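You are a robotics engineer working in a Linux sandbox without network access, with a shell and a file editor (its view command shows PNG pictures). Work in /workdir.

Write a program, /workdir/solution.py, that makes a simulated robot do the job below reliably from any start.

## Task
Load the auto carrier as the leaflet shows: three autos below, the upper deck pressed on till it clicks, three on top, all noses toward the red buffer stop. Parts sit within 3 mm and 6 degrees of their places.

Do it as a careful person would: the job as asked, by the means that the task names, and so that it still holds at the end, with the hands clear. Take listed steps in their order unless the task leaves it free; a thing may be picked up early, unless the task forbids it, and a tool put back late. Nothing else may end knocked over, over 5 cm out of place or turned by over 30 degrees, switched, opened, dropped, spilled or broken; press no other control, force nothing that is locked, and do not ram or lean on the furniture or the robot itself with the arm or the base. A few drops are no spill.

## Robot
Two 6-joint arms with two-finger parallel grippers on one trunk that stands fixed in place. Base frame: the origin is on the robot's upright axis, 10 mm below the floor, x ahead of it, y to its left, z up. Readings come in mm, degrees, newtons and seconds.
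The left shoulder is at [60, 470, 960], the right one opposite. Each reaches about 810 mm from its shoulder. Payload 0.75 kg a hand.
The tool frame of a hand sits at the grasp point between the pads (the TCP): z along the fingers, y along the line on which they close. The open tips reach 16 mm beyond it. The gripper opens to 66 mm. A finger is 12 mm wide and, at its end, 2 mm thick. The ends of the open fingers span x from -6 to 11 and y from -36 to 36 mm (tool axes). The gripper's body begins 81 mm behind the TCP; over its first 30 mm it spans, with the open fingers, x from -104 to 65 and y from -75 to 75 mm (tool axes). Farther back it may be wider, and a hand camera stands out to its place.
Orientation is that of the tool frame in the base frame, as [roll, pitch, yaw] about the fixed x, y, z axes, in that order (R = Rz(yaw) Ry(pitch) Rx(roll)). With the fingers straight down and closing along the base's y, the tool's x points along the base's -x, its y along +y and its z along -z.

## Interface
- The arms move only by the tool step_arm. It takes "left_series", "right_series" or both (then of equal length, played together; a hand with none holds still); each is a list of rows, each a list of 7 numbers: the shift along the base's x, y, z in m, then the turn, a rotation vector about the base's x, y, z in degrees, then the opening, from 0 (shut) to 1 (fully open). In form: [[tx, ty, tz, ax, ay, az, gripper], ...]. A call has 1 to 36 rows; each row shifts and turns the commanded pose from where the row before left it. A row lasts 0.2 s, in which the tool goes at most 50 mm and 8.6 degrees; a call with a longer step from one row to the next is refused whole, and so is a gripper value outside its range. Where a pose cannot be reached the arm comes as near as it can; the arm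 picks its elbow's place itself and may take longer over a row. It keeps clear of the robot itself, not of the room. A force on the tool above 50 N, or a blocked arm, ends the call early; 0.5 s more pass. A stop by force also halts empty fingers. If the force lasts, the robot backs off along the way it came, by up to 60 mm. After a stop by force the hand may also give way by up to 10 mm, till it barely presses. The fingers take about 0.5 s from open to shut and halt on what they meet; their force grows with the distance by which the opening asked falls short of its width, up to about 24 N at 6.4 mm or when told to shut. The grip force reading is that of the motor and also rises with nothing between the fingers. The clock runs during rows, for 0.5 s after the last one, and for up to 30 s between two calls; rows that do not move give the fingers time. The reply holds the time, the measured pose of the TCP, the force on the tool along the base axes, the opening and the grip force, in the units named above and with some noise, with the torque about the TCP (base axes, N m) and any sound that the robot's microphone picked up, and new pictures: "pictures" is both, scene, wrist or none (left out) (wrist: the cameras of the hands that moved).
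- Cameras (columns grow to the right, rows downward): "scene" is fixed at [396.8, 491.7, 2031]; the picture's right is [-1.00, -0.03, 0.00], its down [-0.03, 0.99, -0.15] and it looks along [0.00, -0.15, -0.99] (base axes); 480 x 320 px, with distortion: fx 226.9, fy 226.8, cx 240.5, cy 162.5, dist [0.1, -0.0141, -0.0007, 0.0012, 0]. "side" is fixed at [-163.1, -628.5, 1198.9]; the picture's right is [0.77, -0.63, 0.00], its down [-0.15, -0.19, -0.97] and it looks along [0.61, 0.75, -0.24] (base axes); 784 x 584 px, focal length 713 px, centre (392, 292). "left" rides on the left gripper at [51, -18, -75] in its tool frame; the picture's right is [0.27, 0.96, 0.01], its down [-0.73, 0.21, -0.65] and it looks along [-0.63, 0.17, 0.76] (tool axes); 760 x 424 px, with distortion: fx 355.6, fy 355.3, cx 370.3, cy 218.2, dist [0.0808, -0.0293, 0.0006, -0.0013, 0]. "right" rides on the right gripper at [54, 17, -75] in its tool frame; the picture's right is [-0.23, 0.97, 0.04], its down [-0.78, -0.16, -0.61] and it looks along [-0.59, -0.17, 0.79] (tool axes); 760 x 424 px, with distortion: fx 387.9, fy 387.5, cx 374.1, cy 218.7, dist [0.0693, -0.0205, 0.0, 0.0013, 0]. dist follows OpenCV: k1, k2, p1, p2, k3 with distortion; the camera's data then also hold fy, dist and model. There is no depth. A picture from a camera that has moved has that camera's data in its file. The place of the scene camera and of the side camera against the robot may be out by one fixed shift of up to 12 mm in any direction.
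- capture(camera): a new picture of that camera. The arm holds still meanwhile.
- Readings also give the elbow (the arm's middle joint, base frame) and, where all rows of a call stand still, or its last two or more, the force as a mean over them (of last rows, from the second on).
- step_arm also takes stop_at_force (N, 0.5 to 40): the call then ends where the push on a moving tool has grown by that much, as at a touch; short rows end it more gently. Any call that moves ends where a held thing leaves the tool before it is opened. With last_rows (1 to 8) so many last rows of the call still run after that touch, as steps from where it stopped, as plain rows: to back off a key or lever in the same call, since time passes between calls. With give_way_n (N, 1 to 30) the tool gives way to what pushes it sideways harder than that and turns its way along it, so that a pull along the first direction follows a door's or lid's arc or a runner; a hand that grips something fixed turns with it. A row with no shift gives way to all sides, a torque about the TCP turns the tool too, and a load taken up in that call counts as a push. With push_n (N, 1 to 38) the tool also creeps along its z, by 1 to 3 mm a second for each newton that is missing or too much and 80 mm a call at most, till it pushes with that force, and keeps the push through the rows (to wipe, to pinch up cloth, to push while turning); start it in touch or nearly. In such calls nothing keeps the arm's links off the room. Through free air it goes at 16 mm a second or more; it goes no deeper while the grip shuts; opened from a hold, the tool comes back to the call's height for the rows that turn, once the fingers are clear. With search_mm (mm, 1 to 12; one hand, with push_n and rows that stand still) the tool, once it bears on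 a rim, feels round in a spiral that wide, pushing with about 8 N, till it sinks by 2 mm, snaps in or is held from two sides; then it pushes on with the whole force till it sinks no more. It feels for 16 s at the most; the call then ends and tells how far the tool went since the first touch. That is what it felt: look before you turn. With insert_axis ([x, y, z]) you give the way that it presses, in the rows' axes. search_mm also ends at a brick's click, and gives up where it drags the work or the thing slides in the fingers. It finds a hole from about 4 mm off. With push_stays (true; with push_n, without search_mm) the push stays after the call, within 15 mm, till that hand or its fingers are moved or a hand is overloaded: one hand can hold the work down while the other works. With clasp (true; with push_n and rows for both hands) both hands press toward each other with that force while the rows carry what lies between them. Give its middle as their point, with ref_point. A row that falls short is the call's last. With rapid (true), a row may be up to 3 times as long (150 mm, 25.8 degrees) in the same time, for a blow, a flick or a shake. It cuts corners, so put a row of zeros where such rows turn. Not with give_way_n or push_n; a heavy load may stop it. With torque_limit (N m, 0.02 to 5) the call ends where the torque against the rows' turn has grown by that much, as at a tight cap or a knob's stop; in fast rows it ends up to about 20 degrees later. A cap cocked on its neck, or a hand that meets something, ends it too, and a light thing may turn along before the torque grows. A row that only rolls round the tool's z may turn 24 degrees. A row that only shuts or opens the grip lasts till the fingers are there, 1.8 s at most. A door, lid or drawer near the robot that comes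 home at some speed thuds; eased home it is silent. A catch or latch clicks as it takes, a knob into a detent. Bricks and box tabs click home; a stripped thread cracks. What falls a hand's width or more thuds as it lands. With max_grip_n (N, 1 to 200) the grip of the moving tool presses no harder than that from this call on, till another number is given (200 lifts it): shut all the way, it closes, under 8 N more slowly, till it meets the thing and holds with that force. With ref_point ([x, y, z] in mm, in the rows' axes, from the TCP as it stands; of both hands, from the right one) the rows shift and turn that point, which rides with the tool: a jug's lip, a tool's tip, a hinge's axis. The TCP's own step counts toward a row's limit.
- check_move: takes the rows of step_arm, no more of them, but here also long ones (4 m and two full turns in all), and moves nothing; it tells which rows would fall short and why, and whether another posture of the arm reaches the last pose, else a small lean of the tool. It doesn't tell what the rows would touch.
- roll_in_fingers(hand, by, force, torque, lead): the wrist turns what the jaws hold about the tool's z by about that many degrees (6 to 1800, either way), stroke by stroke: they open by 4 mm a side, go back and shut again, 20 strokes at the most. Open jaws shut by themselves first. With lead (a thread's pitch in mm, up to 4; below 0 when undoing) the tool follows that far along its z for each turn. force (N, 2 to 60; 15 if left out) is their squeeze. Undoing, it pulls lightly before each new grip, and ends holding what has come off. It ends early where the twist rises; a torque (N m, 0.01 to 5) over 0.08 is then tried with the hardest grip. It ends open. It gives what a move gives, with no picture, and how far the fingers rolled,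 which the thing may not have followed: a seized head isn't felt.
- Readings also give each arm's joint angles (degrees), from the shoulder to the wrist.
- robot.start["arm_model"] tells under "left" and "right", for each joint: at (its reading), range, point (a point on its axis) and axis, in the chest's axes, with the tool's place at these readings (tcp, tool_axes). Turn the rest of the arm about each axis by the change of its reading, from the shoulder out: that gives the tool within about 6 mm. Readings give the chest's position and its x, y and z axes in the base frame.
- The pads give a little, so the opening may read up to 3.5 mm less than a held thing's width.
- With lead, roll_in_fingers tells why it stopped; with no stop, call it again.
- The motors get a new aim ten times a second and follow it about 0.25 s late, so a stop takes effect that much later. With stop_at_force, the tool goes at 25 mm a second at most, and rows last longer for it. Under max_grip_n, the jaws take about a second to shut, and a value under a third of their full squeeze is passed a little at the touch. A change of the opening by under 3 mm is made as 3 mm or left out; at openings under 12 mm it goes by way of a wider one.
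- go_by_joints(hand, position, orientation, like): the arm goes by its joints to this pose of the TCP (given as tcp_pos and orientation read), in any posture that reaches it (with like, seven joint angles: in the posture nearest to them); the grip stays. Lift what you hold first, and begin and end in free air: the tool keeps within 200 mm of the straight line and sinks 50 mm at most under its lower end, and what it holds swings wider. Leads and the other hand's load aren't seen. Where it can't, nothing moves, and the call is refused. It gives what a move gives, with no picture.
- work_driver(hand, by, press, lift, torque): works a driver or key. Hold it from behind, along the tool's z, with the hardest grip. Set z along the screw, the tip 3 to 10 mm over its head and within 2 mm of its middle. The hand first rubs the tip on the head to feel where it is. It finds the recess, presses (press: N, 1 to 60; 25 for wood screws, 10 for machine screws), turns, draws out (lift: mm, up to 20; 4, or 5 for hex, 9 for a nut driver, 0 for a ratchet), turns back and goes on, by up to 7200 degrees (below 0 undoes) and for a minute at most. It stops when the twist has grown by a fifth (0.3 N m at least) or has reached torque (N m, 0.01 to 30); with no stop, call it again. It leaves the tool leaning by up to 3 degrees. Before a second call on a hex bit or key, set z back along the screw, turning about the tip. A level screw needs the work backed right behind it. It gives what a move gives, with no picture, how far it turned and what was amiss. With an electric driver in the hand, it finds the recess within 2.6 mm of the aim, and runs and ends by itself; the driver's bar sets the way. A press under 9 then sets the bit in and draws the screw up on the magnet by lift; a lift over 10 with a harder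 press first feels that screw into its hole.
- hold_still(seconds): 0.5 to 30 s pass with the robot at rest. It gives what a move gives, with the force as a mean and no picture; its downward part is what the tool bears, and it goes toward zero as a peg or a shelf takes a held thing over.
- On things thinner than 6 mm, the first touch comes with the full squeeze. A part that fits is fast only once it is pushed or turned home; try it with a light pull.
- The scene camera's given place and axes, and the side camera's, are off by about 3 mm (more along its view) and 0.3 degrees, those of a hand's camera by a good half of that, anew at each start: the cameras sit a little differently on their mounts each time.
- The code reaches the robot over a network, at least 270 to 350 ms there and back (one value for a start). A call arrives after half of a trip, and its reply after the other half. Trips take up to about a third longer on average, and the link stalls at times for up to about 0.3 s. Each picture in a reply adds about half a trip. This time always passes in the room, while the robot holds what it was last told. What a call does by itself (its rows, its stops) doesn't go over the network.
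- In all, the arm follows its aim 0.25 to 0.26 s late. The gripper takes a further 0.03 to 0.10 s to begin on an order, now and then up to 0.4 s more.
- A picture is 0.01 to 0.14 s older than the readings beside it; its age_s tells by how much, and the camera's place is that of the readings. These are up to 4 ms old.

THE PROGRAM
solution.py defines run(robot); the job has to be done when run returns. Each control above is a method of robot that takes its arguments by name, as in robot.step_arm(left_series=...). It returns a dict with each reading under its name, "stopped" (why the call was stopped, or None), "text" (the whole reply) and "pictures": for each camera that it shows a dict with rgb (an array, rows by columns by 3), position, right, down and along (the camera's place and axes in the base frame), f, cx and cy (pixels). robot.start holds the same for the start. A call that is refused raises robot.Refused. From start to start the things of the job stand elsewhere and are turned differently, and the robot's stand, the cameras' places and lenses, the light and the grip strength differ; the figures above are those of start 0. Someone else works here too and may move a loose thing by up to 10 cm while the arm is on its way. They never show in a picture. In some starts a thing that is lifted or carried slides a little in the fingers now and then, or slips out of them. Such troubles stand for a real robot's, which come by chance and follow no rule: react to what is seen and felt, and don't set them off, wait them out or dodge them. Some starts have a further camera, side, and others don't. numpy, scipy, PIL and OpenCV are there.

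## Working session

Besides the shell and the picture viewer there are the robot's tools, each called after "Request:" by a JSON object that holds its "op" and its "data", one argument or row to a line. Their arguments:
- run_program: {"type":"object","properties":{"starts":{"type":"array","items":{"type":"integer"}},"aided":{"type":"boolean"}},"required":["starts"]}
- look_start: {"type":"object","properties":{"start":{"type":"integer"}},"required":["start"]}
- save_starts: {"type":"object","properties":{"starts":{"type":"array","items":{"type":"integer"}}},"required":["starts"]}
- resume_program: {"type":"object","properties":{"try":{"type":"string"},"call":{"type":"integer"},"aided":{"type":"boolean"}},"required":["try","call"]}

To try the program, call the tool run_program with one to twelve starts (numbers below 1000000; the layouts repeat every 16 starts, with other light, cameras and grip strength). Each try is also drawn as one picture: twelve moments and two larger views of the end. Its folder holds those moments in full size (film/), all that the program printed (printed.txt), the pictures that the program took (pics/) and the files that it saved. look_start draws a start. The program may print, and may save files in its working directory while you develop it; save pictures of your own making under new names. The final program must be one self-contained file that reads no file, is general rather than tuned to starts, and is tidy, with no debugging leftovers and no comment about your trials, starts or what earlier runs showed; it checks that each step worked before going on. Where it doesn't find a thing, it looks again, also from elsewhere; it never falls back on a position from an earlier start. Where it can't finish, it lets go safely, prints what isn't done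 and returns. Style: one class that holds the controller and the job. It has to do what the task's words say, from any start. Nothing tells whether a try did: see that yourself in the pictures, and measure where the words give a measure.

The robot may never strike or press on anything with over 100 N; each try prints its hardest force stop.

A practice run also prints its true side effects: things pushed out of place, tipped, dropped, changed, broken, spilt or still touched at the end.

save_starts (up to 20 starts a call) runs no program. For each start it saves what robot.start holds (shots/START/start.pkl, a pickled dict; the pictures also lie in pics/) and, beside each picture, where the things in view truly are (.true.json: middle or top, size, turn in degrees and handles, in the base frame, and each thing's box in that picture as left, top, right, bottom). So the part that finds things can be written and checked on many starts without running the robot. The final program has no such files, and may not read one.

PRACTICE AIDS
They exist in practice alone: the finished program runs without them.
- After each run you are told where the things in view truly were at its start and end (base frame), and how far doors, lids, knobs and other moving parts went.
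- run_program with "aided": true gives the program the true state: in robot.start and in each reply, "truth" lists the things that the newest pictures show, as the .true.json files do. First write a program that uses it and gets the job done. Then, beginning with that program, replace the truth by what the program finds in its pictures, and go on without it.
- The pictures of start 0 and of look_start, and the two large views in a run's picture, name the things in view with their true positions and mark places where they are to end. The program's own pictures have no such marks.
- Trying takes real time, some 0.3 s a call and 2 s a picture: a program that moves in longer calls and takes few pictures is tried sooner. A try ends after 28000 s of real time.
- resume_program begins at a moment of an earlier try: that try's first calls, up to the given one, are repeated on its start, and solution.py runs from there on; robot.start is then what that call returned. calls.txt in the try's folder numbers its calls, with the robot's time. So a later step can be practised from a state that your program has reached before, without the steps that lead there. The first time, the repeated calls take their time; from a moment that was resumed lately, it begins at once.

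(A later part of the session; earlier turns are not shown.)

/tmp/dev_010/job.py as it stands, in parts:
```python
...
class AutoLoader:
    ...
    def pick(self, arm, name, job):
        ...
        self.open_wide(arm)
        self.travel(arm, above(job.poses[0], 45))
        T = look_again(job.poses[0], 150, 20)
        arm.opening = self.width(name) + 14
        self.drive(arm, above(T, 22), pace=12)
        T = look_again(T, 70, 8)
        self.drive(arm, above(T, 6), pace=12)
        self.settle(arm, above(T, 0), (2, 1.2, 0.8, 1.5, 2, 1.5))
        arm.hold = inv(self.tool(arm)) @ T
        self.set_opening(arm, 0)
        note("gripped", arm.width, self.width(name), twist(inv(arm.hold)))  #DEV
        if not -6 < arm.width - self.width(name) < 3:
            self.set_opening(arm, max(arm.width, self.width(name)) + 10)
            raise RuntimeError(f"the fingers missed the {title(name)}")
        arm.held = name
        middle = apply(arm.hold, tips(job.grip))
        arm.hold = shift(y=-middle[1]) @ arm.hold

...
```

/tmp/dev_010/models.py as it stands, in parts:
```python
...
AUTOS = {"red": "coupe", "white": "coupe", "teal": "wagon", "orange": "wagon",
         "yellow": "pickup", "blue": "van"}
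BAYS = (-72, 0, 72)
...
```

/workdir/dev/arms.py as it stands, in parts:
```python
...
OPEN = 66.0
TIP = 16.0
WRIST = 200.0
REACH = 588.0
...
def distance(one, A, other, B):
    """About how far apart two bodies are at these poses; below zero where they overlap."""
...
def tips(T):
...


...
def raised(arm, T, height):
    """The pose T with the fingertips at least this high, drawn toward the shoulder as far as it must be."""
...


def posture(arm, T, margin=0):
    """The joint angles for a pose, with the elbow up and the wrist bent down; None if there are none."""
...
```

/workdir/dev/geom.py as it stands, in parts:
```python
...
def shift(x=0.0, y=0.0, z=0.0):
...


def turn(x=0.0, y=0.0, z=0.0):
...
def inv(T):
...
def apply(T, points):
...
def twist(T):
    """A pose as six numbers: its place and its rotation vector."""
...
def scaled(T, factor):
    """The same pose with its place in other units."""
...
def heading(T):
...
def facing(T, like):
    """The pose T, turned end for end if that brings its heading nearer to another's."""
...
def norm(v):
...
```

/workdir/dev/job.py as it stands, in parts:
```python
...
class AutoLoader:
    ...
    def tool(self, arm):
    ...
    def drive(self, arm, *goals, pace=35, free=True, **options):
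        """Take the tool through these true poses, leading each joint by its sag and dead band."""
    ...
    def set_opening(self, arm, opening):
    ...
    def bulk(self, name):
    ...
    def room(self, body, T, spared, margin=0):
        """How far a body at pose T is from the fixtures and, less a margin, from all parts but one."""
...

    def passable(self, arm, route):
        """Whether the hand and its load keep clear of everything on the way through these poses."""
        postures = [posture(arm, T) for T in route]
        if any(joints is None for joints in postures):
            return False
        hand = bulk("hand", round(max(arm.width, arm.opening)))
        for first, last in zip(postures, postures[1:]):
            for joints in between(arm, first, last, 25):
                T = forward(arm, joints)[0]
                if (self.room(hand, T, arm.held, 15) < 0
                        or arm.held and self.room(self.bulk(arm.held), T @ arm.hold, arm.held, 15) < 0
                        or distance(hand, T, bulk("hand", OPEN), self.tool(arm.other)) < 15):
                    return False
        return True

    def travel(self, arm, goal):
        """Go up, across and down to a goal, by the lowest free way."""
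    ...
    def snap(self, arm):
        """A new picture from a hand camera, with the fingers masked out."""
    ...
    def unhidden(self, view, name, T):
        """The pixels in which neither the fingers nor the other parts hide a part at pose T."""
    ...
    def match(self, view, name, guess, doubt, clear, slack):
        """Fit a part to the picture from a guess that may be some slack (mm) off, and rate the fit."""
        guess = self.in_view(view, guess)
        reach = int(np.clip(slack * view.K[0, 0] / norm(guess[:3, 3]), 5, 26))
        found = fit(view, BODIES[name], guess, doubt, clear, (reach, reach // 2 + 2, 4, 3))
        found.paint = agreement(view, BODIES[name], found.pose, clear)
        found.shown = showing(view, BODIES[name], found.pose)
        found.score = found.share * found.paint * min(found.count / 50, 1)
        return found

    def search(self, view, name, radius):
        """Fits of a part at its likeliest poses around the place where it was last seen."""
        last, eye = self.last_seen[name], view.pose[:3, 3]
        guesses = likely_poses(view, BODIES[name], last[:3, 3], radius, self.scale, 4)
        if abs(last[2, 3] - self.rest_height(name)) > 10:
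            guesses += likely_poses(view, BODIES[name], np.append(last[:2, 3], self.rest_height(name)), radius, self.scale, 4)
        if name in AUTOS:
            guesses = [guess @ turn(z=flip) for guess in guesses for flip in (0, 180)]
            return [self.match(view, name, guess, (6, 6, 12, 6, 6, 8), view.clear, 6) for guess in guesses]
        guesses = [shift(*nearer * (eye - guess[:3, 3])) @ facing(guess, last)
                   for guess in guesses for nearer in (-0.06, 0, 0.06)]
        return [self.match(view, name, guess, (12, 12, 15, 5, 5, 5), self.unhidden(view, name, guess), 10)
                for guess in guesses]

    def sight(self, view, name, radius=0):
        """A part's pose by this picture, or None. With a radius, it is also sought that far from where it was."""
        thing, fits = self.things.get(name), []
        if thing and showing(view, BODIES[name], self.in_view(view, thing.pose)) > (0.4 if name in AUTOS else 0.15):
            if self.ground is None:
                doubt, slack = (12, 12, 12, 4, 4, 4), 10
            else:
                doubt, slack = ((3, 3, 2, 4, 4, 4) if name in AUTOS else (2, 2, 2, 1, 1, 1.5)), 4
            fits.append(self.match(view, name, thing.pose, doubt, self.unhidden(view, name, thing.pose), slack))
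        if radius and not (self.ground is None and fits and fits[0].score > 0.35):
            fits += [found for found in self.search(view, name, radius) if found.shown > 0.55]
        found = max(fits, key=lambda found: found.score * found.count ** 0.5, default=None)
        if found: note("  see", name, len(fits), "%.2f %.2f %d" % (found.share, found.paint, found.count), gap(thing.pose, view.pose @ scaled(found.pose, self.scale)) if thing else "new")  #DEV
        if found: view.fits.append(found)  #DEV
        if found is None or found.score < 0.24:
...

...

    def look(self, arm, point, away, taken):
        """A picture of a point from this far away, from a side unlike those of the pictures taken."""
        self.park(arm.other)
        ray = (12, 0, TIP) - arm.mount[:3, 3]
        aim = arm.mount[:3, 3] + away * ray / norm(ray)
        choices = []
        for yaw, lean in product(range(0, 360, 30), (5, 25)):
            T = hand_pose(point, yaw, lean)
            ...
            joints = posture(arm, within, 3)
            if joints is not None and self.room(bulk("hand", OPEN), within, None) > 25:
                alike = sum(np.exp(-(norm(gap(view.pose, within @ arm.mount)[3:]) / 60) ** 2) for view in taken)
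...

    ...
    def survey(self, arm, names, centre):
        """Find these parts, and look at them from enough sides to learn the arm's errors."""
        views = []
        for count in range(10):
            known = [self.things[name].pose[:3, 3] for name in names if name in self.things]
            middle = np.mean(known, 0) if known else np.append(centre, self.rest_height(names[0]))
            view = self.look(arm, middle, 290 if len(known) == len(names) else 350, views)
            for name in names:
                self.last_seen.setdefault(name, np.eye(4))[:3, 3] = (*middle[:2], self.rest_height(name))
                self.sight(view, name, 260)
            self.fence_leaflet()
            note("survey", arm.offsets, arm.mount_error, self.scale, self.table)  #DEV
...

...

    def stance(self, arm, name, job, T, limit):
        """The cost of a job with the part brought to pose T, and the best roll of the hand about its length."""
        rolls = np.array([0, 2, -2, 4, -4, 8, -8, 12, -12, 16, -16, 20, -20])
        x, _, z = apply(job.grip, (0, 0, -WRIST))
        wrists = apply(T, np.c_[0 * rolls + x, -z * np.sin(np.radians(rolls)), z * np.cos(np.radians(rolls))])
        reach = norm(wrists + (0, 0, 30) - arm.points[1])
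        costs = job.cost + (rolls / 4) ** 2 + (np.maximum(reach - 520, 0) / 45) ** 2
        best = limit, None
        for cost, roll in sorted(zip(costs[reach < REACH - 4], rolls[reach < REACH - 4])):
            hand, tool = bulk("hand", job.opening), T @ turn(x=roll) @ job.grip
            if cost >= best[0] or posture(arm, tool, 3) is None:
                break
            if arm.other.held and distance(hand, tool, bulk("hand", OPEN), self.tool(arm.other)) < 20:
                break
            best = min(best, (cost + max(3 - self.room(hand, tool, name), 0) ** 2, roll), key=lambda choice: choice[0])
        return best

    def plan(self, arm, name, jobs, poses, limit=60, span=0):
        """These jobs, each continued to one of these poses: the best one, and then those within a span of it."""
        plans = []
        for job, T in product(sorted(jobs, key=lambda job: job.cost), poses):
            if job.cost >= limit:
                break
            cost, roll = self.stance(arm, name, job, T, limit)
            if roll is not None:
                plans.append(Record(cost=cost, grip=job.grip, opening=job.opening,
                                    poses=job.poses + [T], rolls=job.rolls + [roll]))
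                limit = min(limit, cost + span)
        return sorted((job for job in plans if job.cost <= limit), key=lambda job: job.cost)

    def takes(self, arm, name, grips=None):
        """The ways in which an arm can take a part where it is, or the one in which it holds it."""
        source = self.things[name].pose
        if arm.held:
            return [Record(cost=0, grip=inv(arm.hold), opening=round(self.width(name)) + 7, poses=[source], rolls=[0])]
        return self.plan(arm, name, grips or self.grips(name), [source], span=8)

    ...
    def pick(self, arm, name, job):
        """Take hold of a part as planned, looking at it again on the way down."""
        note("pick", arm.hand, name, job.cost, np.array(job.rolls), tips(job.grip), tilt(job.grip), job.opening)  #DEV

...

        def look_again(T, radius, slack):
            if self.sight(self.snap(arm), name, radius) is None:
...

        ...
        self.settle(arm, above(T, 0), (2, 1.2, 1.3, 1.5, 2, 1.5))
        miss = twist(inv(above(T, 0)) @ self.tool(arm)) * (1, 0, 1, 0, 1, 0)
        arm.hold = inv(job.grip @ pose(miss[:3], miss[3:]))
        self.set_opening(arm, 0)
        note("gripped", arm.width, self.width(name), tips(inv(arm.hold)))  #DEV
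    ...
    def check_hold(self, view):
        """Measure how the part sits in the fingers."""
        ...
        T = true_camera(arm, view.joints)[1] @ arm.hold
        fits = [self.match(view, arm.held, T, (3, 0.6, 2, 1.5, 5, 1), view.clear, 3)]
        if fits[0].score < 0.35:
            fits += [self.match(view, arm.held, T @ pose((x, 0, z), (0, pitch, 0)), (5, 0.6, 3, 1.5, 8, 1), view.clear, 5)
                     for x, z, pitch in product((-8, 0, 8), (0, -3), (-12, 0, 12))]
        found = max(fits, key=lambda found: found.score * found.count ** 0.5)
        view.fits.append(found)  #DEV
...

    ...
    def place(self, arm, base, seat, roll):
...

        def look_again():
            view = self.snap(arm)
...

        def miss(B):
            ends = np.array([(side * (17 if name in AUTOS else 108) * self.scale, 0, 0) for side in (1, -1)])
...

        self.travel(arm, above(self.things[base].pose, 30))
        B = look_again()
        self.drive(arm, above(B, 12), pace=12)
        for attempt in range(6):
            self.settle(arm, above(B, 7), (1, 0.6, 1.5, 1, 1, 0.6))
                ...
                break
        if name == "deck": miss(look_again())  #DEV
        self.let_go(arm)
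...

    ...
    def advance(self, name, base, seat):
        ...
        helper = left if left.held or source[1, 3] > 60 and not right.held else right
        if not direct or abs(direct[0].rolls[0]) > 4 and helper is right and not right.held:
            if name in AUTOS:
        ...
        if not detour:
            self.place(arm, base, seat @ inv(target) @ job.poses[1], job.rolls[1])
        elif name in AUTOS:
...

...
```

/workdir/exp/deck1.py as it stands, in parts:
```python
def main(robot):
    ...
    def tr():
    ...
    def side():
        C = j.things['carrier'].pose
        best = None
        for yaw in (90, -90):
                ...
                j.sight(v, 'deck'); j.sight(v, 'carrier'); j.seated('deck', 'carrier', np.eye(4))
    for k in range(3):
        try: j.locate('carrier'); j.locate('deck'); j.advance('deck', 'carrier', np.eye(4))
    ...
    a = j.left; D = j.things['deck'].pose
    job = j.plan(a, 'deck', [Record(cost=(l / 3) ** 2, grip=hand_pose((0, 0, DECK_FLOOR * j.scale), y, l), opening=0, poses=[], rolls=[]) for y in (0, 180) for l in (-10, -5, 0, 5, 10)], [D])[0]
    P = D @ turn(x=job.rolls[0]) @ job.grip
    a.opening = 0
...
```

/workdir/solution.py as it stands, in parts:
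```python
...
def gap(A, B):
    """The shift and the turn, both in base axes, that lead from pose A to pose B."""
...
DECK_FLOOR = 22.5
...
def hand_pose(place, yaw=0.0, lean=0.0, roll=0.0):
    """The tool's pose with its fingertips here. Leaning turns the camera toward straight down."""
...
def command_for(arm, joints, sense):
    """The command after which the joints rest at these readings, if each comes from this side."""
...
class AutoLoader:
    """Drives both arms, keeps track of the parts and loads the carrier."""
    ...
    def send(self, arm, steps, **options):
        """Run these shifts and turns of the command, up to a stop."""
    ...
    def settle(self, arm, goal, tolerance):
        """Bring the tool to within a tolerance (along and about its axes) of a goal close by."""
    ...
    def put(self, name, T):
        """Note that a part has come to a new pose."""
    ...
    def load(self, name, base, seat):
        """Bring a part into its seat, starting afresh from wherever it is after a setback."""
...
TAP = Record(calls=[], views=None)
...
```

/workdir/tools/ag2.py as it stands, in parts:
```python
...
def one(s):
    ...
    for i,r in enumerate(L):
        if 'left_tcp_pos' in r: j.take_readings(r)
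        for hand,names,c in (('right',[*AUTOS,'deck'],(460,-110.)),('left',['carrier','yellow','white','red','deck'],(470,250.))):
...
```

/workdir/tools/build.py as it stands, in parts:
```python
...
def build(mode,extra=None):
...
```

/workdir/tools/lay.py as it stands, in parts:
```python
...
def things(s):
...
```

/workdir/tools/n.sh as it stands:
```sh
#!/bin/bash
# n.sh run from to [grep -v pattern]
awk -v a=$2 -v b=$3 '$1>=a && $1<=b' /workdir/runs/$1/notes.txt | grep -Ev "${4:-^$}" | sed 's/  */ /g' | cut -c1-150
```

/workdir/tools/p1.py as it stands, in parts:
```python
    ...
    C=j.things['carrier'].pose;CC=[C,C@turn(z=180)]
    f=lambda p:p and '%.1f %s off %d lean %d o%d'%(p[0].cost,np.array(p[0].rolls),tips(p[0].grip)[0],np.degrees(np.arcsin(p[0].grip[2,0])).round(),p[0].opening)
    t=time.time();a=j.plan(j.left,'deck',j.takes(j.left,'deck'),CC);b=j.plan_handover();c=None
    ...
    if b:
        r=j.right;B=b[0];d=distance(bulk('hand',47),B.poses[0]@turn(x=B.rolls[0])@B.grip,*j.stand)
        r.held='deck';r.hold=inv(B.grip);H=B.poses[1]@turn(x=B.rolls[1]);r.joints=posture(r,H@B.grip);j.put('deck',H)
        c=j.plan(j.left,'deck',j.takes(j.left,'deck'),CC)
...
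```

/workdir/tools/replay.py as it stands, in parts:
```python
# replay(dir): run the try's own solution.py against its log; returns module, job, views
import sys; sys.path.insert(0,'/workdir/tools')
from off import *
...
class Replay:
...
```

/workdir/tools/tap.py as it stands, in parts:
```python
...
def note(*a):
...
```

View /workdir/view/a.png

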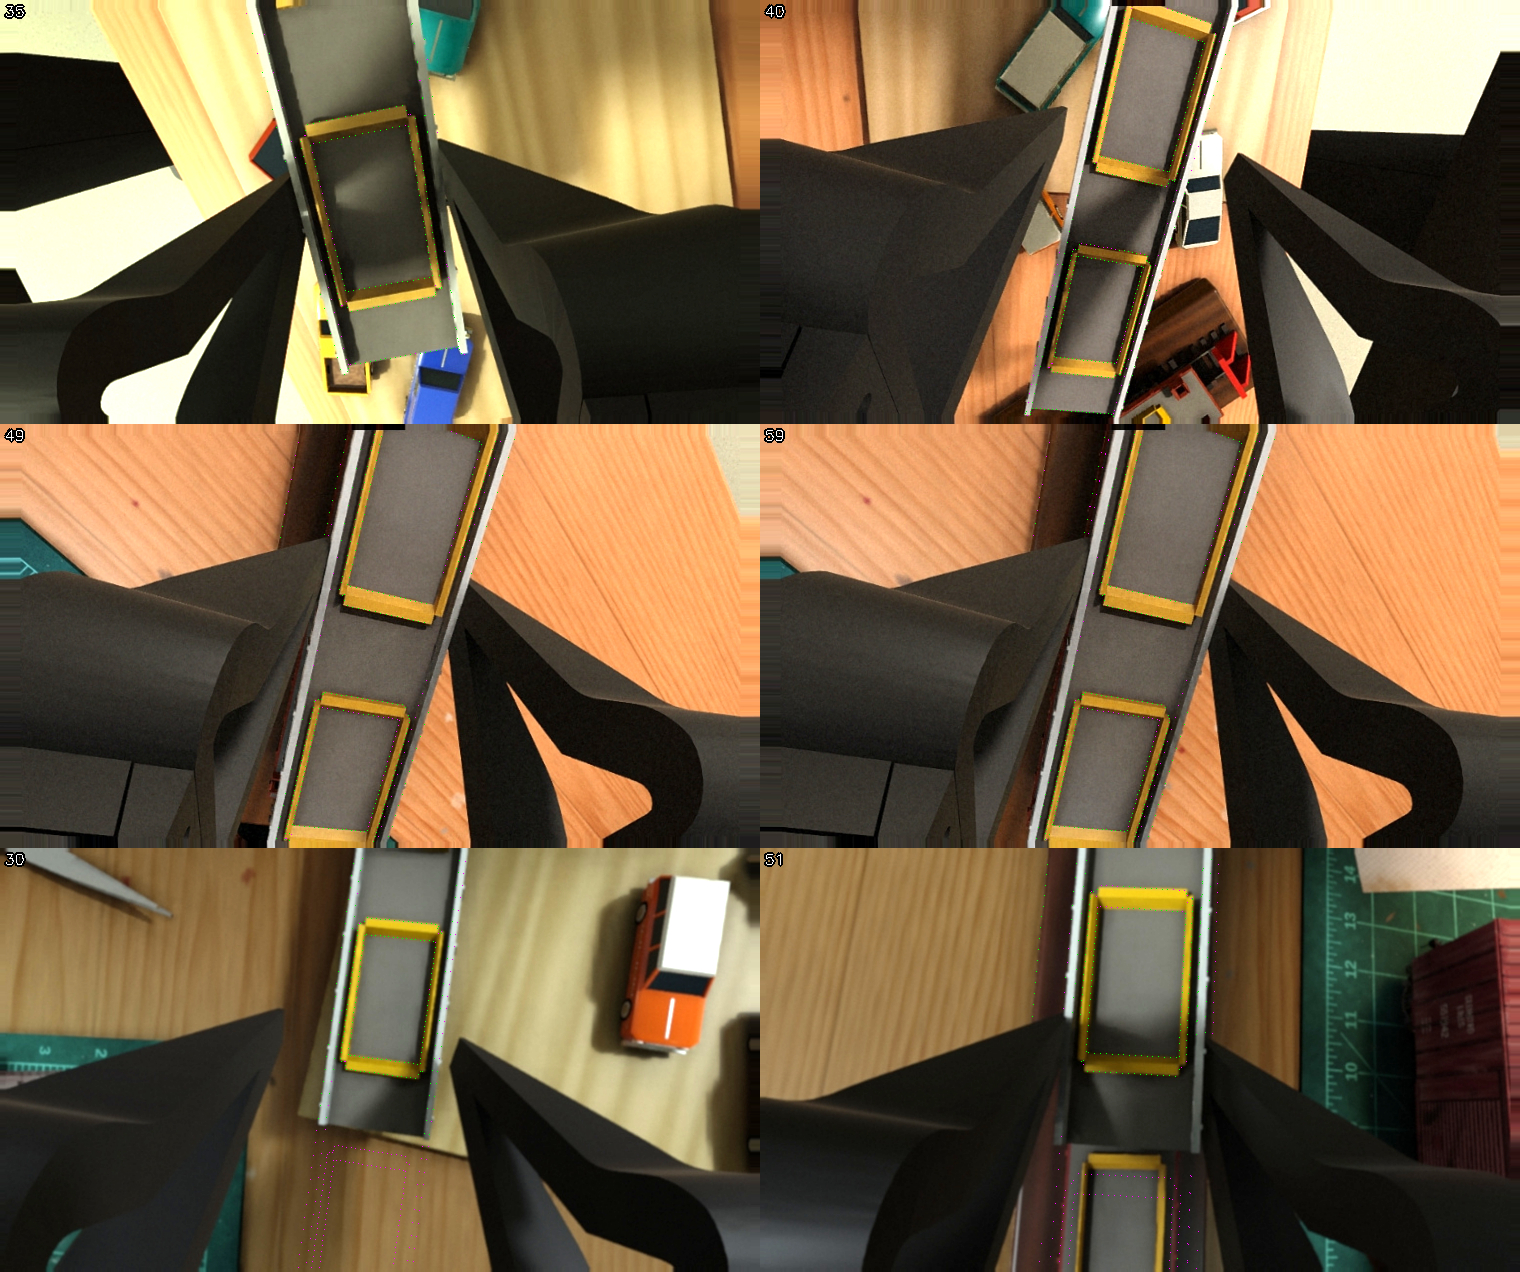

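```bash
cd /workdir && cat > tools/ed.py <<'E'
class Ed:
    def __init__(s,p): s.p='/workdir/'+p;s.s=open(s.p).read()
    def __enter__(s): return s
    def __exit__(s,t,*a):
        if t is None: open(s.p,'w').write(s.s)
    def rep(s,a,b):
        assert s.s.count(a)==1,(s.s.count(a),a)
        s.s=s.s.replace(a,b)
    def between(s,a,b,new):
        assert s.s.count(a)==1,(s.s.count(a),a)
        i=s.s.index(a);k=s.s.index(b,i) if b else len(s.s);s.s=s.s[:i]+new+s.s[k:]
E
python3 - <<'E'
import sys; sys.path.insert(0,'tools')
from ed import Ed
with Ed('dev/job.py') as e:
    e.between('    def stance(self','    def takes(self','''    def stance(self, arm, name, job, T, limit):
        """A job continued to the part's pose T with the best roll about its length, or None.

        Where the part is taken, the hand alone is rolled; later the part rolls with it.
        """
        rolls = np.array([0, 2, -2, 4, -4, 8, -8, 12, -12, 16, -16, 20, -20])
        wrist = apply(job.grip, (0, 0, -WRIST))
        wrists = apply(T, Rotation.from_euler("x", rolls[:, None], degrees=True).apply(wrist))
        reach = norm(wrists + (0, 0, 30) - arm.points[1])
        costs = job.cost + (rolls / (3 if job.poses else 5)) ** 2 + (np.maximum(reach - 520, 0) / 45) ** 2
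        hand, pivot, best = bulk("hand", job.opening), shift(z=1.6 * tips(job.grip)[2]), None
        for cost, roll in sorted(zip(costs[reach < REACH - 4], rolls[reach < REACH - 4])):
            if cost >= limit:
                break
            grip = shift(z=abs(roll) / 10) @ pivot @ turn(x=roll) @ inv(pivot) @ job.grip
            if posture(arm, T @ grip, 3) is None or arm.other.held and self.apart(arm, hand, T @ grip) < 20:
                continue
            cost += max(3 - self.room(hand, T @ grip, name), 0) ** 2
            if cost < limit:
                limit, best = cost, Record(cost=cost, grip=job.grip if job.poses else grip, opening=job.opening,
                                           poses=job.poses + [T], roll=roll)
        return best

    def plan(self, arm, name, jobs, poses, limit=60, span=0):
        """These jobs, each continued to one of these poses: the best one, and then those within a span of it."""
        plans = []
        for job, T in product(sorted(jobs, key=lambda job: job.cost), poses):
            if job.cost < limit and (job := self.stance(arm, name, job, T, limit)):
                plans.append(job)
                limit = min(limit, job.cost + span)
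        return sorted((job for job in plans if job.cost <= limit), key=lambda job: job.cost)

''')
    e.rep(', poses=[], rolls=[])',', poses=[])')
    e.rep('poses=[source], rolls=[0])','poses=[source])')
    e.rep('''                        or distance(hand, T, bulk("hand", OPEN), self.tool(arm.other)) < 15):''','''                        or self.apart(arm, hand, T) < 12):''')
    e.rep('''    def passable(self''','''    def apart(self, arm, hand, T):
        """How far an arm's hand at pose T is from the other hand."""
        return distance(hand, T, bulk("hand", OPEN), self.tool(arm.other))

    def passable(self''')
    e.between('''        note("pick", arm.hand''','        def look_again(T, radius','''        note("pick", arm.hand, name, job.cost, "roll", np.degrees(job.grip[2, 1]), job.roll, tips(job.grip), "lean", np.degrees(np.arcsin(job.grip[2, 0])), job.opening)  #DEV

        def above(T, height):
            return shift(z=height) @ T @ job.grip

''')
    e.between('        miss = twist(inv(above(T, 0))','        self.set_opening(arm, 0)','''        arm.hold = inv(self.tool(arm)) @ T
        arm.hold[1, 3] -= apply(arm.hold, tips(job.grip))[1]
''')
    e.rep('(3, 0.6, 2, 1.5, 5, 1)','(3, 1, 2, 3, 5, 2)')
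    e.rep('(5, 0.6, 3, 1.5, 8, 1)','(5, 1, 3, 3, 8, 2)')
    e.rep('abs(direct[0].rolls[0]) > 4','direct[0].cost > 5')
    e.s=e.s.replace('job.rolls[1]','job.roll')
    # deck fits one bay off
    e.rep('''        found = max(fits, key=lambda found: found.score * found.count ** 0.5, default=None)
''','''        found = max(fits, key=lambda found: found.merit, default=None)
''')
    e.rep('''self.unhidden(view, name, thing.pose), slack))
        if radius and not (self.ground is None and fits and fits[0].score > 0.35):
''','''self.unhidden(view, name, thing.pose), slack))
            fits[0].merit *= 1.1
        if radius:
''')
    e.rep('''        found.score = found.share * found.paint * min(found.count / 50, 1)
''','''        found.score = found.share * found.paint * min(found.count / 50, 1)
        found.merit = found.score * found.count ** 0.5
''')
    e.rep('max(fits, key=lambda found: found.score * found.count ** 0.5)','max(fits, key=lambda found: found.merit)')
    e.rep('''        return [self.match(view, name, guess, (12, 12, 15, 5, 5, 5), self.unhidden(view, name, guess), 10)
                for guess in guesses]
''','''
        def fitted(guess):
            return self.match(view, name, guess, (12, 12, 15, 5, 5, 5), self.unhidden(view, name, guess), 10)

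        fits = sorted(map(fitted, guesses), key=lambda found: -found.merit)
        return fits + [fitted(view.pose @ scaled(found.pose @ shift(bay), self.scale)) for found in fits[:1] for bay in BAYS]
''')
    e.rep('''    def look(self, arm, point, away, taken):''','''    def look(self, arm, point, away, taken, yaws=range(0, 360, 30), leans=(5, 25)):''')
    e.rep('''ray = (12, 0, TIP) - arm.mount[:3, 3]''','''ray = ((22, -2.5 * arm.mount[1, 3], TIP) if arm.held else (12, 0, TIP)) - arm.mount[:3, 3]''')
    e.rep('product(range(0, 360, 30), (5, 25))','product(yaws, leans)')
    e.rep('within, None) > 25','within, arm.held) > 25')
    e.between('        def look_again():','        def miss(B)','''        def look_again(known=None):
            view = self.snap(arm)
            self.check_hold(view)
            B = known if name == "deck" and known is not None else self.sight(view, base)
            if B is None:
                del self.things[base]
                raise RuntimeError(f"the {base} is not where it was")
            return B

''')
    e.rep('''        self.travel(arm, above(self.things[base].pose, 30))
        B = look_again()
        self.drive(arm, above(B, 12), pace=12)
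''','''        B = self.things[base].pose
        self.travel(arm, above(B, 30) if name in AUTOS else raised(arm, above(B, 40) @ shift(y=-62), 0))
        B = look_again()
        self.drive(arm, above(B, 28), above(B, 13), pace=12)
''')
    e.rep('''            B = look_again()
            if np.any''','''            B = look_again(B)
            if np.any''')
    e.rep('miss(look_again())  #DEV','miss(look_again(B))  #DEV')
with Ed('exp/deck1.py') as e:
    e.between('        best = None','    for k in range(3)','''        views = []
        for lean in (22, -20, -20):
            try: v = j.look(j.left, apply(C, (0, 0, 10)), 200, views, heading(C) + np.array([90, -90]), [lean])
            except RuntimeError as e: note(e); continue
            j.sight(v, 'deck'); j.sight(v, 'carrier')
            if len(v.fits) == 2: note('rel', twist(facing(inv(v.fits[1].pose) @ v.fits[0].pose, np.eye(4))))
            note('bundle', twist(facing(inv(j.things['carrier'].pose) @ j.things['deck'].pose, np.eye(4))))
        tr()
''')
E
sed -i "s/np.array(p\[0\].rolls)/(round(np.degrees(p[0].grip[2,1])),int(p[0].roll))/; s/@turn(x=B.rolls\[0\])//; s/B.rolls\[1\]/B.roll/" tools/p1.py
export OMP_NUM_THREADS=1 OPENBLAS_NUM_THREADS=1; python3 tools/p1.py; python3 tools/build.py dev exp/deck1.py
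```

```text
0 012900 [] | 5.0 (-8, 0) off 70 lean -20 o50 (27, 45) | 1.7 (-2, 0) off 0 lean 35 o50 4.0s
1 100210 2.8 (-4, 0) off 0 lean 30 o45 | 5.3 (-8, 0) off -70 lean -20 o45 (18, 45) | 2.0 (-2, 0) off 18 lean 25 o45 4.5s
2 030000 [] | 5.4 (-8, 0) off -70 lean -20 o48 (43, 45) | 2.0 (-2, 0) off 18 lean 25 o48 4.2s
3 300311 [] | 18.0 (20, 0) off -70 lean 19 o47 (45, 45) | 1.9 (0, 0) off 18 lean 25 o47 2.4s
4 000100 6.2 (-8, 0) off 0 lean 35 o45 | 5.1 (-8, 0) off -70 lean -20 o45 (37, 45) | 2.0 (-2, 0) off 18 lean 25 o45 4.5s
5 005031 [] | 9.5 (-8, 0) off -70 lean -20 o41 (45, 45) | 2.7 (0, 2) off 18 lean 30 o47 2.9s
6 030001 13.4 (-12, 0) off 36 lean 34 o45 | 6.4 (-8, 0) off -70 lean -20 o45 (24, 45) | 2.0 (-2, 0) off 18 lean 25 o45 2.3s
7 000000 [] | 5.1 (-8, 0) off -70 lean -20 o48 (9, 45) | 2.0 (-2, 0) off 18 lean 25 o48 3.6s
8 001000 [] | 4.8 (-8, 0) off 70 lean -20 o50 (16, 60) | 1.7 (-2, 0) off -18 lean 25 o50 4.8s
9 010500 [] | 6.6 (-8, 0) off -70 lean -20 o46 (26, 45) | 2.0 (-2, 0) off 18 lean 25 o46 3.1s
10 010001 [] | 5.1 (-8, 0) off -70 lean -20 o47 (17, 60) | 2.2 (-2, 0) off 18 lean 25 o47 5.7s
11 000000 6.4 (-8, 0) off 0 lean 35 o50 | 4.9 (8, 0) off -70 lean 20 o50 (34, 60) | 1.9 (0, 0) off 18 lean 25 o50 4.2s
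12 000000 [] | 5.1 (-8, 0) off -70 lean -20 o47 (34, 60) | 2.3 (-2, 0) off 18 lean 25 o47 4.6s
13 000000 [] | 4.8 (-8, 0) off 70 lean -20 o48 (31, 45) | 1.7 (-2, 0) off -18 lean 25 o48 5.6s
14 000040 14.8 (-16, 0) off -18 lean 33 o46 | 4.8 (-8, 0) off 70 lean -20 o46 (47, 45) | 1.7 (-2, 0) off -18 lean 25 o46 7.3s
15 000001 [] | 4.8 (-8, 0) off 70 lean -20 o47 (32, 60) | 1.9 (-2, 0) off 0 lean 35 o47 4.0s
```

Request:
{"op": "run_program", "data": {
  "starts": [1,0,3],
  "aided": true
}}

```text
start 1: the program ran to its end; ended at 194 s after 58 calls; force stops 0; side effects: none; picture: runs/012_start1/film.png
truly, at the start (base frame, mm): auto carrier middle [538.0, 337.0, 824.0], turned -103.0 degrees; red model coupe middle [411.0, -3.0, 819.0], turned -16.0 degrees; orange model wagon middle [432.0, 76.0, 819.0], turned 78.0 degrees; yellow model pickup middle [384.0, 60.0, 819.0], turned 95.0 degrees; blue model van middle [379.0, -56.0, 819.0], turned 66.0 degrees; white model coupe middle [411.0, -155.0, 819.0], turned -172.0 degrees; teal model wagon middle [453.0, -122.0, 819.0], turned -15.0 degrees; upper deck middle [500.0, 0.0, 823.0], turned 93.0 degrees; board of autos middle [439.0, -27.0, 808.0], turned -85.0 degrees; model auto transporter middle [608.0, -166.0, 898.0], turned -104.0 degrees; sliding door of the long model boxcar middle [655.0, 284.0, 838.0], slid to 0.0 (shut 0.0, open 25.0); long model boxcar middle [671.0, 282.0, 834.0], turned -97.0 degrees; painting stand middle [608.0, -166.0, 862.0], turned -104.0 degrees; plain end truck of the long model boxcar middle [664.0, 219.0, 815.0], turned to 0.0 degrees (shut -15.0, open 15.0); brake end truck of the long model boxcar middle [679.0, 346.0, 815.0], turned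 to -0.0 degrees (shut -15.0, open 15.0); roofwalk model boxcar middle [706.0, 263.0, 834.0], turned -97.0 degrees
truly, at the end (base frame, mm): auto carrier middle [538.0, 337.0, 824.0], turned -103.0 degrees; red model coupe middle [411.0, -3.0, 819.0], turned -16.0 degrees; orange model wagon middle [432.0, 76.0, 819.0], turned 78.0 degrees; yellow model pickup middle [384.0, 60.0, 819.0], turned 95.0 degrees; blue model van middle [379.0, -56.0, 819.0], turned 66.0 degrees; white model coupe middle [411.0, -155.0, 819.0], turned -172.0 degrees; teal model wagon middle [453.0, -122.0, 819.0], turned -15.0 degrees; upper deck middle [538.0, 337.0, 852.0], turned -103.0 degrees; sliding door of the long model boxcar middle [655.0, 284.0, 838.0], slid to 0.0 (shut 0.0, open 25.0); long model boxcar middle [671.0, 282.0, 834.0], turned -97.0 degrees; inner brake end wheelset of the long model boxcar middle [677.0, 336.0, 814.0], turned to 0.0 degrees (shut 0.0, open 360.0); brake end truck of the long model boxcar middle [679.0, 346.0, 815.0], turned to -0.0 degrees (shut -15.0, open 15.0); outer brake end wheelset of the long model boxcar middle [680.0, 355.0, 814.0], turned to 0.0 degrees (shut 0.0, open 360.0); inner plain end wheelset of the long model boxcar middle [665.0, 228.0, 814.0], turned to 0.0 degrees (shut 0.0, open 360.0); plain end truck of the long model boxcar middle [664.0, 219.0, 815.0], turned to 0.0 degrees (shut -15.0, open 15.0); outer plain end wheelset of the long model boxcar middle [663.0, 210.0, 814.0], turned to 0.0 degrees (shut 0.0, open 360.0)
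truly, parts that move: sliding door of the long model boxcar slides from 0 (shut) to 25 (open) mm: 0 at the start, 0 to 0 on the way, 0 at the end; plain end truck of the long model boxcar turns from -15 (shut) to 15 (open) degrees: 0 at the start, 0 to 0 on the way, 0 at the end; brake end truck of the long model boxcar turns from -15 (shut) to 15 (open) degrees: -0 at the start, -0 to -0 on the way, -0 at the end; tweezer leg turns from 0 (shut) to 3 (open) degrees: -0 at the start, -0 to -0 on the way, -0 at the end; outer plain end wheelset of the roofwalk model box turns from 0 (shut) to 360 (open) degrees: 0 at the start, 0 to 0 on the way, 0 at the end; brake end truck of the heavily chipped model boxca turns from -15 (shut) to 15 (open) degrees: -0 at the start, -0 to -0 on the way, -0 at the end; inner brake end wheelset of the long model boxcar turns from 0 (shut) to 360 (open) degrees: 0 at the start, 0 to 0 on the way, 0 at the end; outer brake end wheelset of the long model boxcar turns from 0 (shut) to 360 (open) degrees: 0 at the start, 0 to 0 on the way, 0 at the end
Traceback (most recent call last):
  File "solution.py", line 1528, in tapped
    try: main(t)
         ~~~~^^^
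  File "solution.py", line 1559, in main
    P = D @ turn(x=job.rolls[0]) @ job.grip
                   ^^^^^^^^^
AttributeError: 'types.SimpleNamespace' object has no attribute 'rolls'. Did you mean: 'roll'?

calls 58 pics 20 real 241 cpu 63

start 0: the program ran to its end; ended at 218 s after 69 calls; force stops 0; side effects: none; picture: runs/012_start0/film.png
truly, at the start (base frame, mm): auto carrier middle [455.0, 221.0, 833.0], turned -134.0 degrees; red model coupe middle [410.0, -77.0, 824.0], turned -50.0 degrees; teal model wagon middle [473.0, -16.0, 824.0], turned -115.0 degrees; yellow model pickup middle [403.0, -151.0, 824.0], turned 82.0 degrees; blue model van middle [441.0, -182.0, 824.0], turned 70.0 degrees; white model coupe middle [391.0, 33.0, 822.0], turned -70.0 degrees; orange model wagon middle [478.0, 52.0, 822.0], turned -50.0 degrees; upper deck middle [544.0, -156.0, 830.0], turned -71.0 degrees; board of autos middle [468.0, -82.0, 813.0], turned -81.0 degrees; sliding door of the long model boxcar middle [603.0, 300.0, 842.0], slid to 0.0 (shut 0.0, open 24.0); model auto transporter middle [681.0, -150.0, 910.0], turned -74.0 degrees; long model boxcar middle [619.0, 303.0, 838.0], turned -79.0 degrees
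truly, at the end (base frame, mm): auto carrier middle [455.0, 221.0, 833.0], turned -134.0 degrees; red model coupe middle [410.0, -77.0, 824.0], turned -50.0 degrees; teal model wagon middle [473.0, -16.0, 824.0], turned -115.0 degrees; yellow model pickup middle [403.0, -151.0, 824.0], turned 82.0 degrees; blue model van middle [441.0, -182.0, 824.0], turned 70.0 degrees; white model coupe middle [391.0, 33.0, 822.0], turned -70.0 degrees; orange model wagon middle [478.0, 52.0, 822.0], turned -50.0 degrees; upper deck middle [455.0, 220.0, 864.0], turned -134.0 degrees; sliding door of the long model boxcar middle [603.0, 300.0, 842.0], slid to 0.0 (shut 0.0, open 24.0); long model boxcar middle [619.0, 303.0, 838.0], turned -79.0 degrees; plain end truck of the long model boxcar middle [631.0, 241.0, 819.0], turned to 0.0 degrees (shut -15.0, open 15.0); inner brake end wheelset of the long model boxcar middle [608.0, 356.0, 818.0], turned to 0.0 degrees (shut 0.0, open 360.0); brake end truck of the long model boxcar middle [606.0, 365.0, 819.0], turned to 0.0 degrees (shut -15.0, open 15.0); outer brake end wheelset of the long model boxcar middle [605.0, 374.0, 818.0], turned to 0.0 degrees (shut 0.0, open 360.0); roofwalk model boxcar middle [658.0, 295.0, 838.0], turned -79.0 degrees; heavily chipped model boxcar middle [695.0, 303.0, 837.0], turned -79.0 degrees
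truly, parts that move: sliding door of the long model boxcar slides from 0 (shut) to 24 (open) mm: 0 at the start, 0 to 0 on the way, 0 at the end; plain end truck of the long model boxcar turns from -15 (shut) to 15 (open) degrees: 0 at the start, 0 to 0 on the way, 0 at the end; brake end truck of the long model boxcar turns from -15 (shut) to 15 (open) degrees: 0 at the start, 0 to 0 on the way, 0 at the end; tweezer leg turns from 0 (shut) to 3 (open) degrees: -0 at the start, -0 to -0 on the way, -0 at the end; outer plain end wheelset of the long model boxcar turns from 0 (shut) to 360 (open) degrees: 0 at the start, 0 to 0 on the way, 0 at the end; outer brake end wheelset of the heavily chipped mo turns from 0 (shut) to 360 (open) degrees: 0 at the start, 0 to 0 on the way, 0 at the end; inner brake end wheelset of the long model boxcar turns from 0 (shut) to 360 (open) degrees: 0 at the start, 0 to 0 on the way, 0 at the end; outer brake end wheelset of the long model boxcar turns from 0 (shut) to 360 (open) degrees: 0 at the start, 0 to 0 on the way, 0 at the end
Traceback (most recent call last):
  File "solution.py", line 1528, in tapped
    try: main(t)
         ~~~~^^^
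  File "solution.py", line 1559, in main
    P = D @ turn(x=job.rolls[0]) @ job.grip
                   ^^^^^^^^^
AttributeError: 'types.SimpleNamespace' object has no attribute 'rolls'. Did you mean: 'roll'?

calls 69 pics 24 real 276 cpu 68

start 3: the program ran to its end; ended at 231 s after 76 calls; force stops 0; side effects: none; picture: runs/012_start3/film.png
truly, at the start (base frame, mm): auto carrier middle [518.0, 285.0, 813.0], turned -75.0 degrees; red model coupe middle [480.0, 1.0, 807.0], turned -75.0 degrees; teal model wagon middle [489.0, -139.0, 807.0], turned -83.0 degrees; yellow model pickup middle [566.0, -90.0, 807.0], turned 6.0 degrees; blue model van middle [484.0, -66.0, 807.0], turned -32.0 degrees; white model coupe middle [544.0, -194.0, 807.0], turned -177.0 degrees; orange model wagon middle [529.0, -30.0, 807.0], turned 98.0 degrees; upper deck middle [625.0, -61.0, 812.0], turned 99.0 degrees; sliding door of the long model boxcar middle [656.0, 280.0, 826.0], slid to -0.0 (shut 0.0, open 25.0); long model boxcar middle [672.0, 284.0, 823.0], turned -75.0 degrees; plain end truck of the long model boxcar middle [689.0, 221.0, 803.0], turned to 0.0 degrees (shut -15.0, open 15.0); brake end truck of the long model boxcar middle [655.0, 348.0, 803.0], turned to 0.0 degrees (shut -15.0, open 15.0); roofwalk model boxcar middle [711.0, 279.0, 822.0], turned -76.0 degrees; board of autos middle [558.0, -93.0, 796.0], turned -86.0 degrees; heavily chipped model boxcar middle [748.0, 289.0, 822.0], turned -76.0 degrees; paint-stained mixing cup middle [724.0, 388.0, 813.0], turned -76.0 degrees
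truly, at the end (base frame, mm): auto carrier middle [520.0, 284.0, 813.0], turned -75.0 degrees; red model coupe middle [480.0, 1.0, 807.0], turned -75.0 degrees; teal model wagon middle [489.0, -139.0, 807.0], turned -83.0 degrees; yellow model pickup middle [566.0, -90.0, 807.0], turned 6.0 degrees; blue model van middle [484.0, -66.0, 807.0], turned -32.0 degrees; white model coupe middle [544.0, -194.0, 807.0], turned -177.0 degrees; orange model wagon middle [529.0, -30.0, 807.0], turned 98.0 degrees; upper deck middle [521.0, 284.0, 842.0], turned 105.0 degrees; sliding door of the long model boxcar middle [656.0, 280.0, 826.0], slid to -0.0 (shut 0.0, open 25.0); long model boxcar middle [672.0, 284.0, 823.0], turned -75.0 degrees; inner brake end wheelset of the long model boxcar middle [658.0, 339.0, 802.0], turned to 0.1 degrees (shut 0.0, open 360.0); brake end truck of the long model boxcar middle [655.0, 348.0, 803.0], turned to 0.0 degrees (shut -15.0, open 15.0); outer brake end wheelset of the long model boxcar middle [653.0, 357.0, 802.0], turned to 0.0 degrees (shut 0.0, open 360.0); inner plain end wheelset of the long model boxcar middle [686.0, 230.0, 802.0], turned to 0.0 degrees (shut 0.0, open 360.0); plain end truck of the long model boxcar middle [689.0, 221.0, 803.0], turned to 0.0 degrees (shut -15.0, open 15.0); roofwalk model boxcar middle [711.0, 279.0, 822.0], turned -76.0 degrees
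truly, parts that move: sliding door of the long model boxcar slides from 0 (shut) to 25 (open) mm: -0 at the start, -0 to -0 on the way, -0 at the end; plain end truck of the long model boxcar turns from -15 (shut) to 15 (open) degrees: 0 at the start, 0 to 0 on the way, 0 at the end; brake end truck of the long model boxcar turns from -15 (shut) to 15 (open) degrees: 0 at the start, 0 to 0 on the way, 0 at the end; tweezer leg turns from 0 (shut) to 3 (open) degrees: -0 at the start, -0 to -0 on the way, -0 at the end; inner brake end wheelset of the long model boxcar turns from 0 (shut) to 360 (open) degrees: 0.1 at the start, 0.1 to 0.1 on the way, 0.1 at the end; outer brake end wheelset of the long model boxcar turns from 0 (shut) to 360 (open) degrees: 0 at the start, 0 to 0 on the way, 0 at the end; inner plain end wheelset of the long model boxcar turns from 0 (shut) to 360 (open) degrees: 0 at the start, 0 to 0 on the way, 0 at the end
Traceback (most recent call last):
  File "solution.py", line 1528, in tapped
    try: main(t)
         ~~~~^^^
  File "solution.py", line 1559, in main
    P = D @ turn(x=job.rolls[0]) @ job.grip
                   ^^^^^^^^^
AttributeError: 'types.SimpleNamespace' object has no attribute 'rolls'. Did you mean: 'roll'?

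calls 76 pics 24 real 286 cpu 70
```

```bash
cd /workdir && cat > tools/resume.py <<'E'
# resume.py exp.py RUN:call [RUN:call ...] : dev build whose restored(robot) gives the job as it was after that call
import sys; sys.path.insert(0,'/workdir/tools')
from replay import *
import base64,zlib,build,replay as RP
from multiprocessing import Pool
def state(a):
    run,call=a.split(':');call=int(call);f=f'/tmp/state_{run}_{call}.pkl'
    if not os.path.exists(f):
        spec=importlib.util.spec_from_file_location('S',f'runs/{run}/solution.py');S=importlib.util.module_from_spec(spec);spec.loader.exec_module(S)
        L=load('runs/'+run);keep={}
        class R(Replay):
            def __getattr__(s,name):
                if s.i==call-1: keep.update({x.hand:(x.command.copy(),x.opening) for x in S.TAP.job.arms})
                return Replay.__getattr__(s,name)
        try: S.main(R(L,call))
        except (End,Exception): pass
        j=S.TAP.job
        if not L[call]['stopped']:
            for x in j.arms: x.command,x.opening=keep[x.hand]
        pickle.dump((L[call]['left_tcp_pos'],{k:v for k,v in j.__dict__.items() if k not in('robot','rough')}),open(f,'wb'))
    return pickle.load(open(f,'rb'))
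st=Pool(2).map(state,sys.argv[2:],1)
s=build.build('dev',sys.argv[1])
s+='''
def restored(robot):
    import base64, zlib
    states = pickle.loads(zlib.decompress(base64.b64decode(%r)))
    j = AutoLoader.__new__(AutoLoader); TAP.job = j
    j.__dict__.update(min(states, key=lambda s: norm(np.subtract(s[0], robot.start['left_tcp_pos'])))[1]); j.robot = robot
    return j
'''%base64.b64encode(zlib.compress(pickle.dumps(st))).decode()
open('solution.py','w').write(s)
E
cat > exp/deck2.py <<'E'
def main(robot):
    j = restored(robot)
    a = j.left; D = j.things['deck'].pose
    job = j.plan(a, 'deck', [Record(cost=(l / 3) ** 2, grip=hand_pose((0, 0, DECK_FLOOR * j.scale), y, l), opening=0, poses=[]) for y in (0, 180) for l in (-10, -5, 0, 5, 10)], [D])[0]
    P = D @ job.grip
    a.opening = 0
    j.travel(a, shift(z=30) @ P); j.settle(a, shift(z=6) @ P, (2, 2, 2, 3, 3, 3))
    for f in (8, 16, 24, 32, 38):
        r = j.send(a, [np.zeros(6)] * 10, push_n=f)
        note('push', f, gap(P, j.tool(a)), r.get('left_mean force'), r['time_s'], [l for l in r['text'].splitlines()[-2:] if 'chest' not in l])
        if 'click' in r['text']: break
    a.command = command_for(a, a.joints, 0)
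    j.drive(a, shift(z=40) @ P); j.drive(a, shift(z=50) @ P)
    j.put('deck', D)
    C = j.things['carrier'].pose; views = []
    for lean in (22, -20, -20):
        try: v = j.look(j.left, apply(C, (0, 0, 10)), 200, views, heading(C) + np.array([90, -90]), [lean])
        except RuntimeError as e: note(e); continue
        j.sight(v, 'deck'); j.sight(v, 'carrier')
        if len(v.fits) == 2: note('rel', twist(facing(inv(v.fits[1].pose) @ v.fits[0].pose, np.eye(4))))
        note('bundle', twist(facing(inv(j.things['carrier'].pose) @ j.things['deck'].pose, np.eye(4))))
E
export OMP_NUM_THREADS=1 OPENBLAS_NUM_THREADS=1; python3 tools/resume.py exp/deck2.py 012_start1:57 012_start0:68 012_start3:75; for r in 1 0 3; do echo == $r; tools/n.sh 012_start$r 30 99 'drive|TRUE|Trace' | awk '/hold/{n++} {a[NR]=$0} END{for(i=NR-21;i<=NR;i++)print a[i]}' | grep -Ev "see (deck|carrier) 1 " ; done
```

```text
== 1
38 hold 1 0.72 0.71 251 [ 0.11 0.42 0.32 -1.43 0.42 -0.04]
45 hold 1 0.74 0.74 262 [-0.06 -0.12 0.12 0.1 0.22 0.01]
45 miss [ 0.1 -0.35 4.98 0.1 -0.34 6.09]
46 miss [ 0.19 -1.55 3.06 0.19 -1.55 3.9 ]
47 hold 1 0.74 0.74 260 [ 0. 0.01 0.01 0.01 -0. -0.02]
47 miss [ 0.23 -2.05 2.88 0.23 -1.68 3.88]
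52 see deck 27 0.85 0.78 430 [-1.41 0.74 -1.64 0.27 -0.27 -0.14]
52 seated? deck [ 0.55 0.29 -0. 0.3 -0.66 -0.07] 2.33
54 rel [-0.09 -0.47 2.52 0.26 0.4 -0.42]
54 bundle [-0.37 -0.03 2.16 -0.31 0.48 -0.07]
56 rel [-0.03 -0.4 1.56 -0.1 0.07 0.04]
56 bundle [-0.37 0.03 1.67 -0.08 0.21 -0.08]
58 rel [-0.01 -0.3 1.41 -0.21 0.11 0.07]
58 bundle [-0.27 -0.07 1.6 -0.13 0.15 -0.05]
== 0
53 miss [-1.05 -0.38 6.63 -1.04 0.32 7.91]
54 miss [-0.35 1.55 3.04 -0.35 1.73 3.71]
56 hold 1 0.73 0.83 228 [ 0. 0.01 0.01 0.01 -0.02 0. ]
56 miss [ 0.29 -0.62 6.89 0.29 -0.77 5.97]
57 miss [-0.77 1.53 3.61 -0.76 1.23 4.16]
58 hold 1 0.75 0.83 235 [ 0.01 -0.03 0. -0.08 -0.02 0. ]
58 miss [-1.07 1.47 3.69 -1.07 0.98 4.47]
63 see deck 27 0.81 0.83 497 [-2.03 2.13 -1.6 5.45 5.62 0.03]
63 seated? deck [-0.18 -3.04 0. -7.29 0.01 -0.01] 1.63
65 rel [-0.43 -0.63 1.8 -1.6 -0.25 0.02]
65 bundle [-0.34 -1.8 1.59 -5.26 -0.09 -0.03]
67 rel [ 0.13 -0.01 0.41 -0.19 -0.3 0.13]
67 bundle [-0.26 0.18 1.24 -0.72 -0.07 -0.01]
69 rel [-0.04 0.16 0.98 -0.24 0.07 0.11]
69 bundle [-0.16 0.17 1.09 -0.16 0.05 0.03]
== 3
61 hold 19 0.75 0.46 254 [ 0.02 -0.73 0.38 -0.51 0.02 -0.03]
61 miss [-0.28 -1.08 5.83 -0.28 -0.36 6.99]
63 hold 19 0.75 0.46 252 [ 0. -0.05 -0.02 -0.13 -0.02 -0.01]
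63 miss [ 0.74 -0.42 6.75 0.74 0.55 6.81]
64 miss [0.28 1.04 5.57 0.28 1.32 3.9 ]
65 hold 1 0.77 0.47 255 [-0.13 -0.32 0.48 -0.81 0.09 -0.27]
65 miss [ 0.26 -0.03 5.72 0.27 1.22 4.66]
70 see deck 27 0.78 0.71 388 [ 3.12 0.04 -1.94 -0.64 0.58 -0.03]
70 seated? deck [ 1.15 3.44 -0.04 -0.46 -0.74 -0.09] 2.18
72 rel [-0.88 0.14 2.33 1.03 -0.81 -0.3 ]
72 bundle [ 1.81 2.74 1.34 0.18 -0.21 -0.26]
74 rel [ 0.41 0.41 1.69 -1.1 0.06 0.12]
74 bundle [ 1.69 1.6 1.38 -0.53 0.08 -0.21]
76 rel [ 0.37 -0.13 1.41 -0.02 0.13 0.24]
76 bundle [ 1.32 1.36 1.34 -0.61 0.04 -0.17]multiprocessing.pool.RemoteTraceback: 
"""
Traceback (most recent call last):
  File "/workdir/tools/resume.py", line 19, in state
    for x in j.arms: x.command,x.opening=keep[x.hand]
                                         ~~~~^^^^^^^^
KeyError: 'left'
"""

The above exception was the direct cause of the following exception:

Traceback (most recent call last):
  File "/workdir/tools/resume.py", line 22, in <module>
    st=Pool(2).map(state,sys.argv[2:],1)
KeyError: 'left'
```

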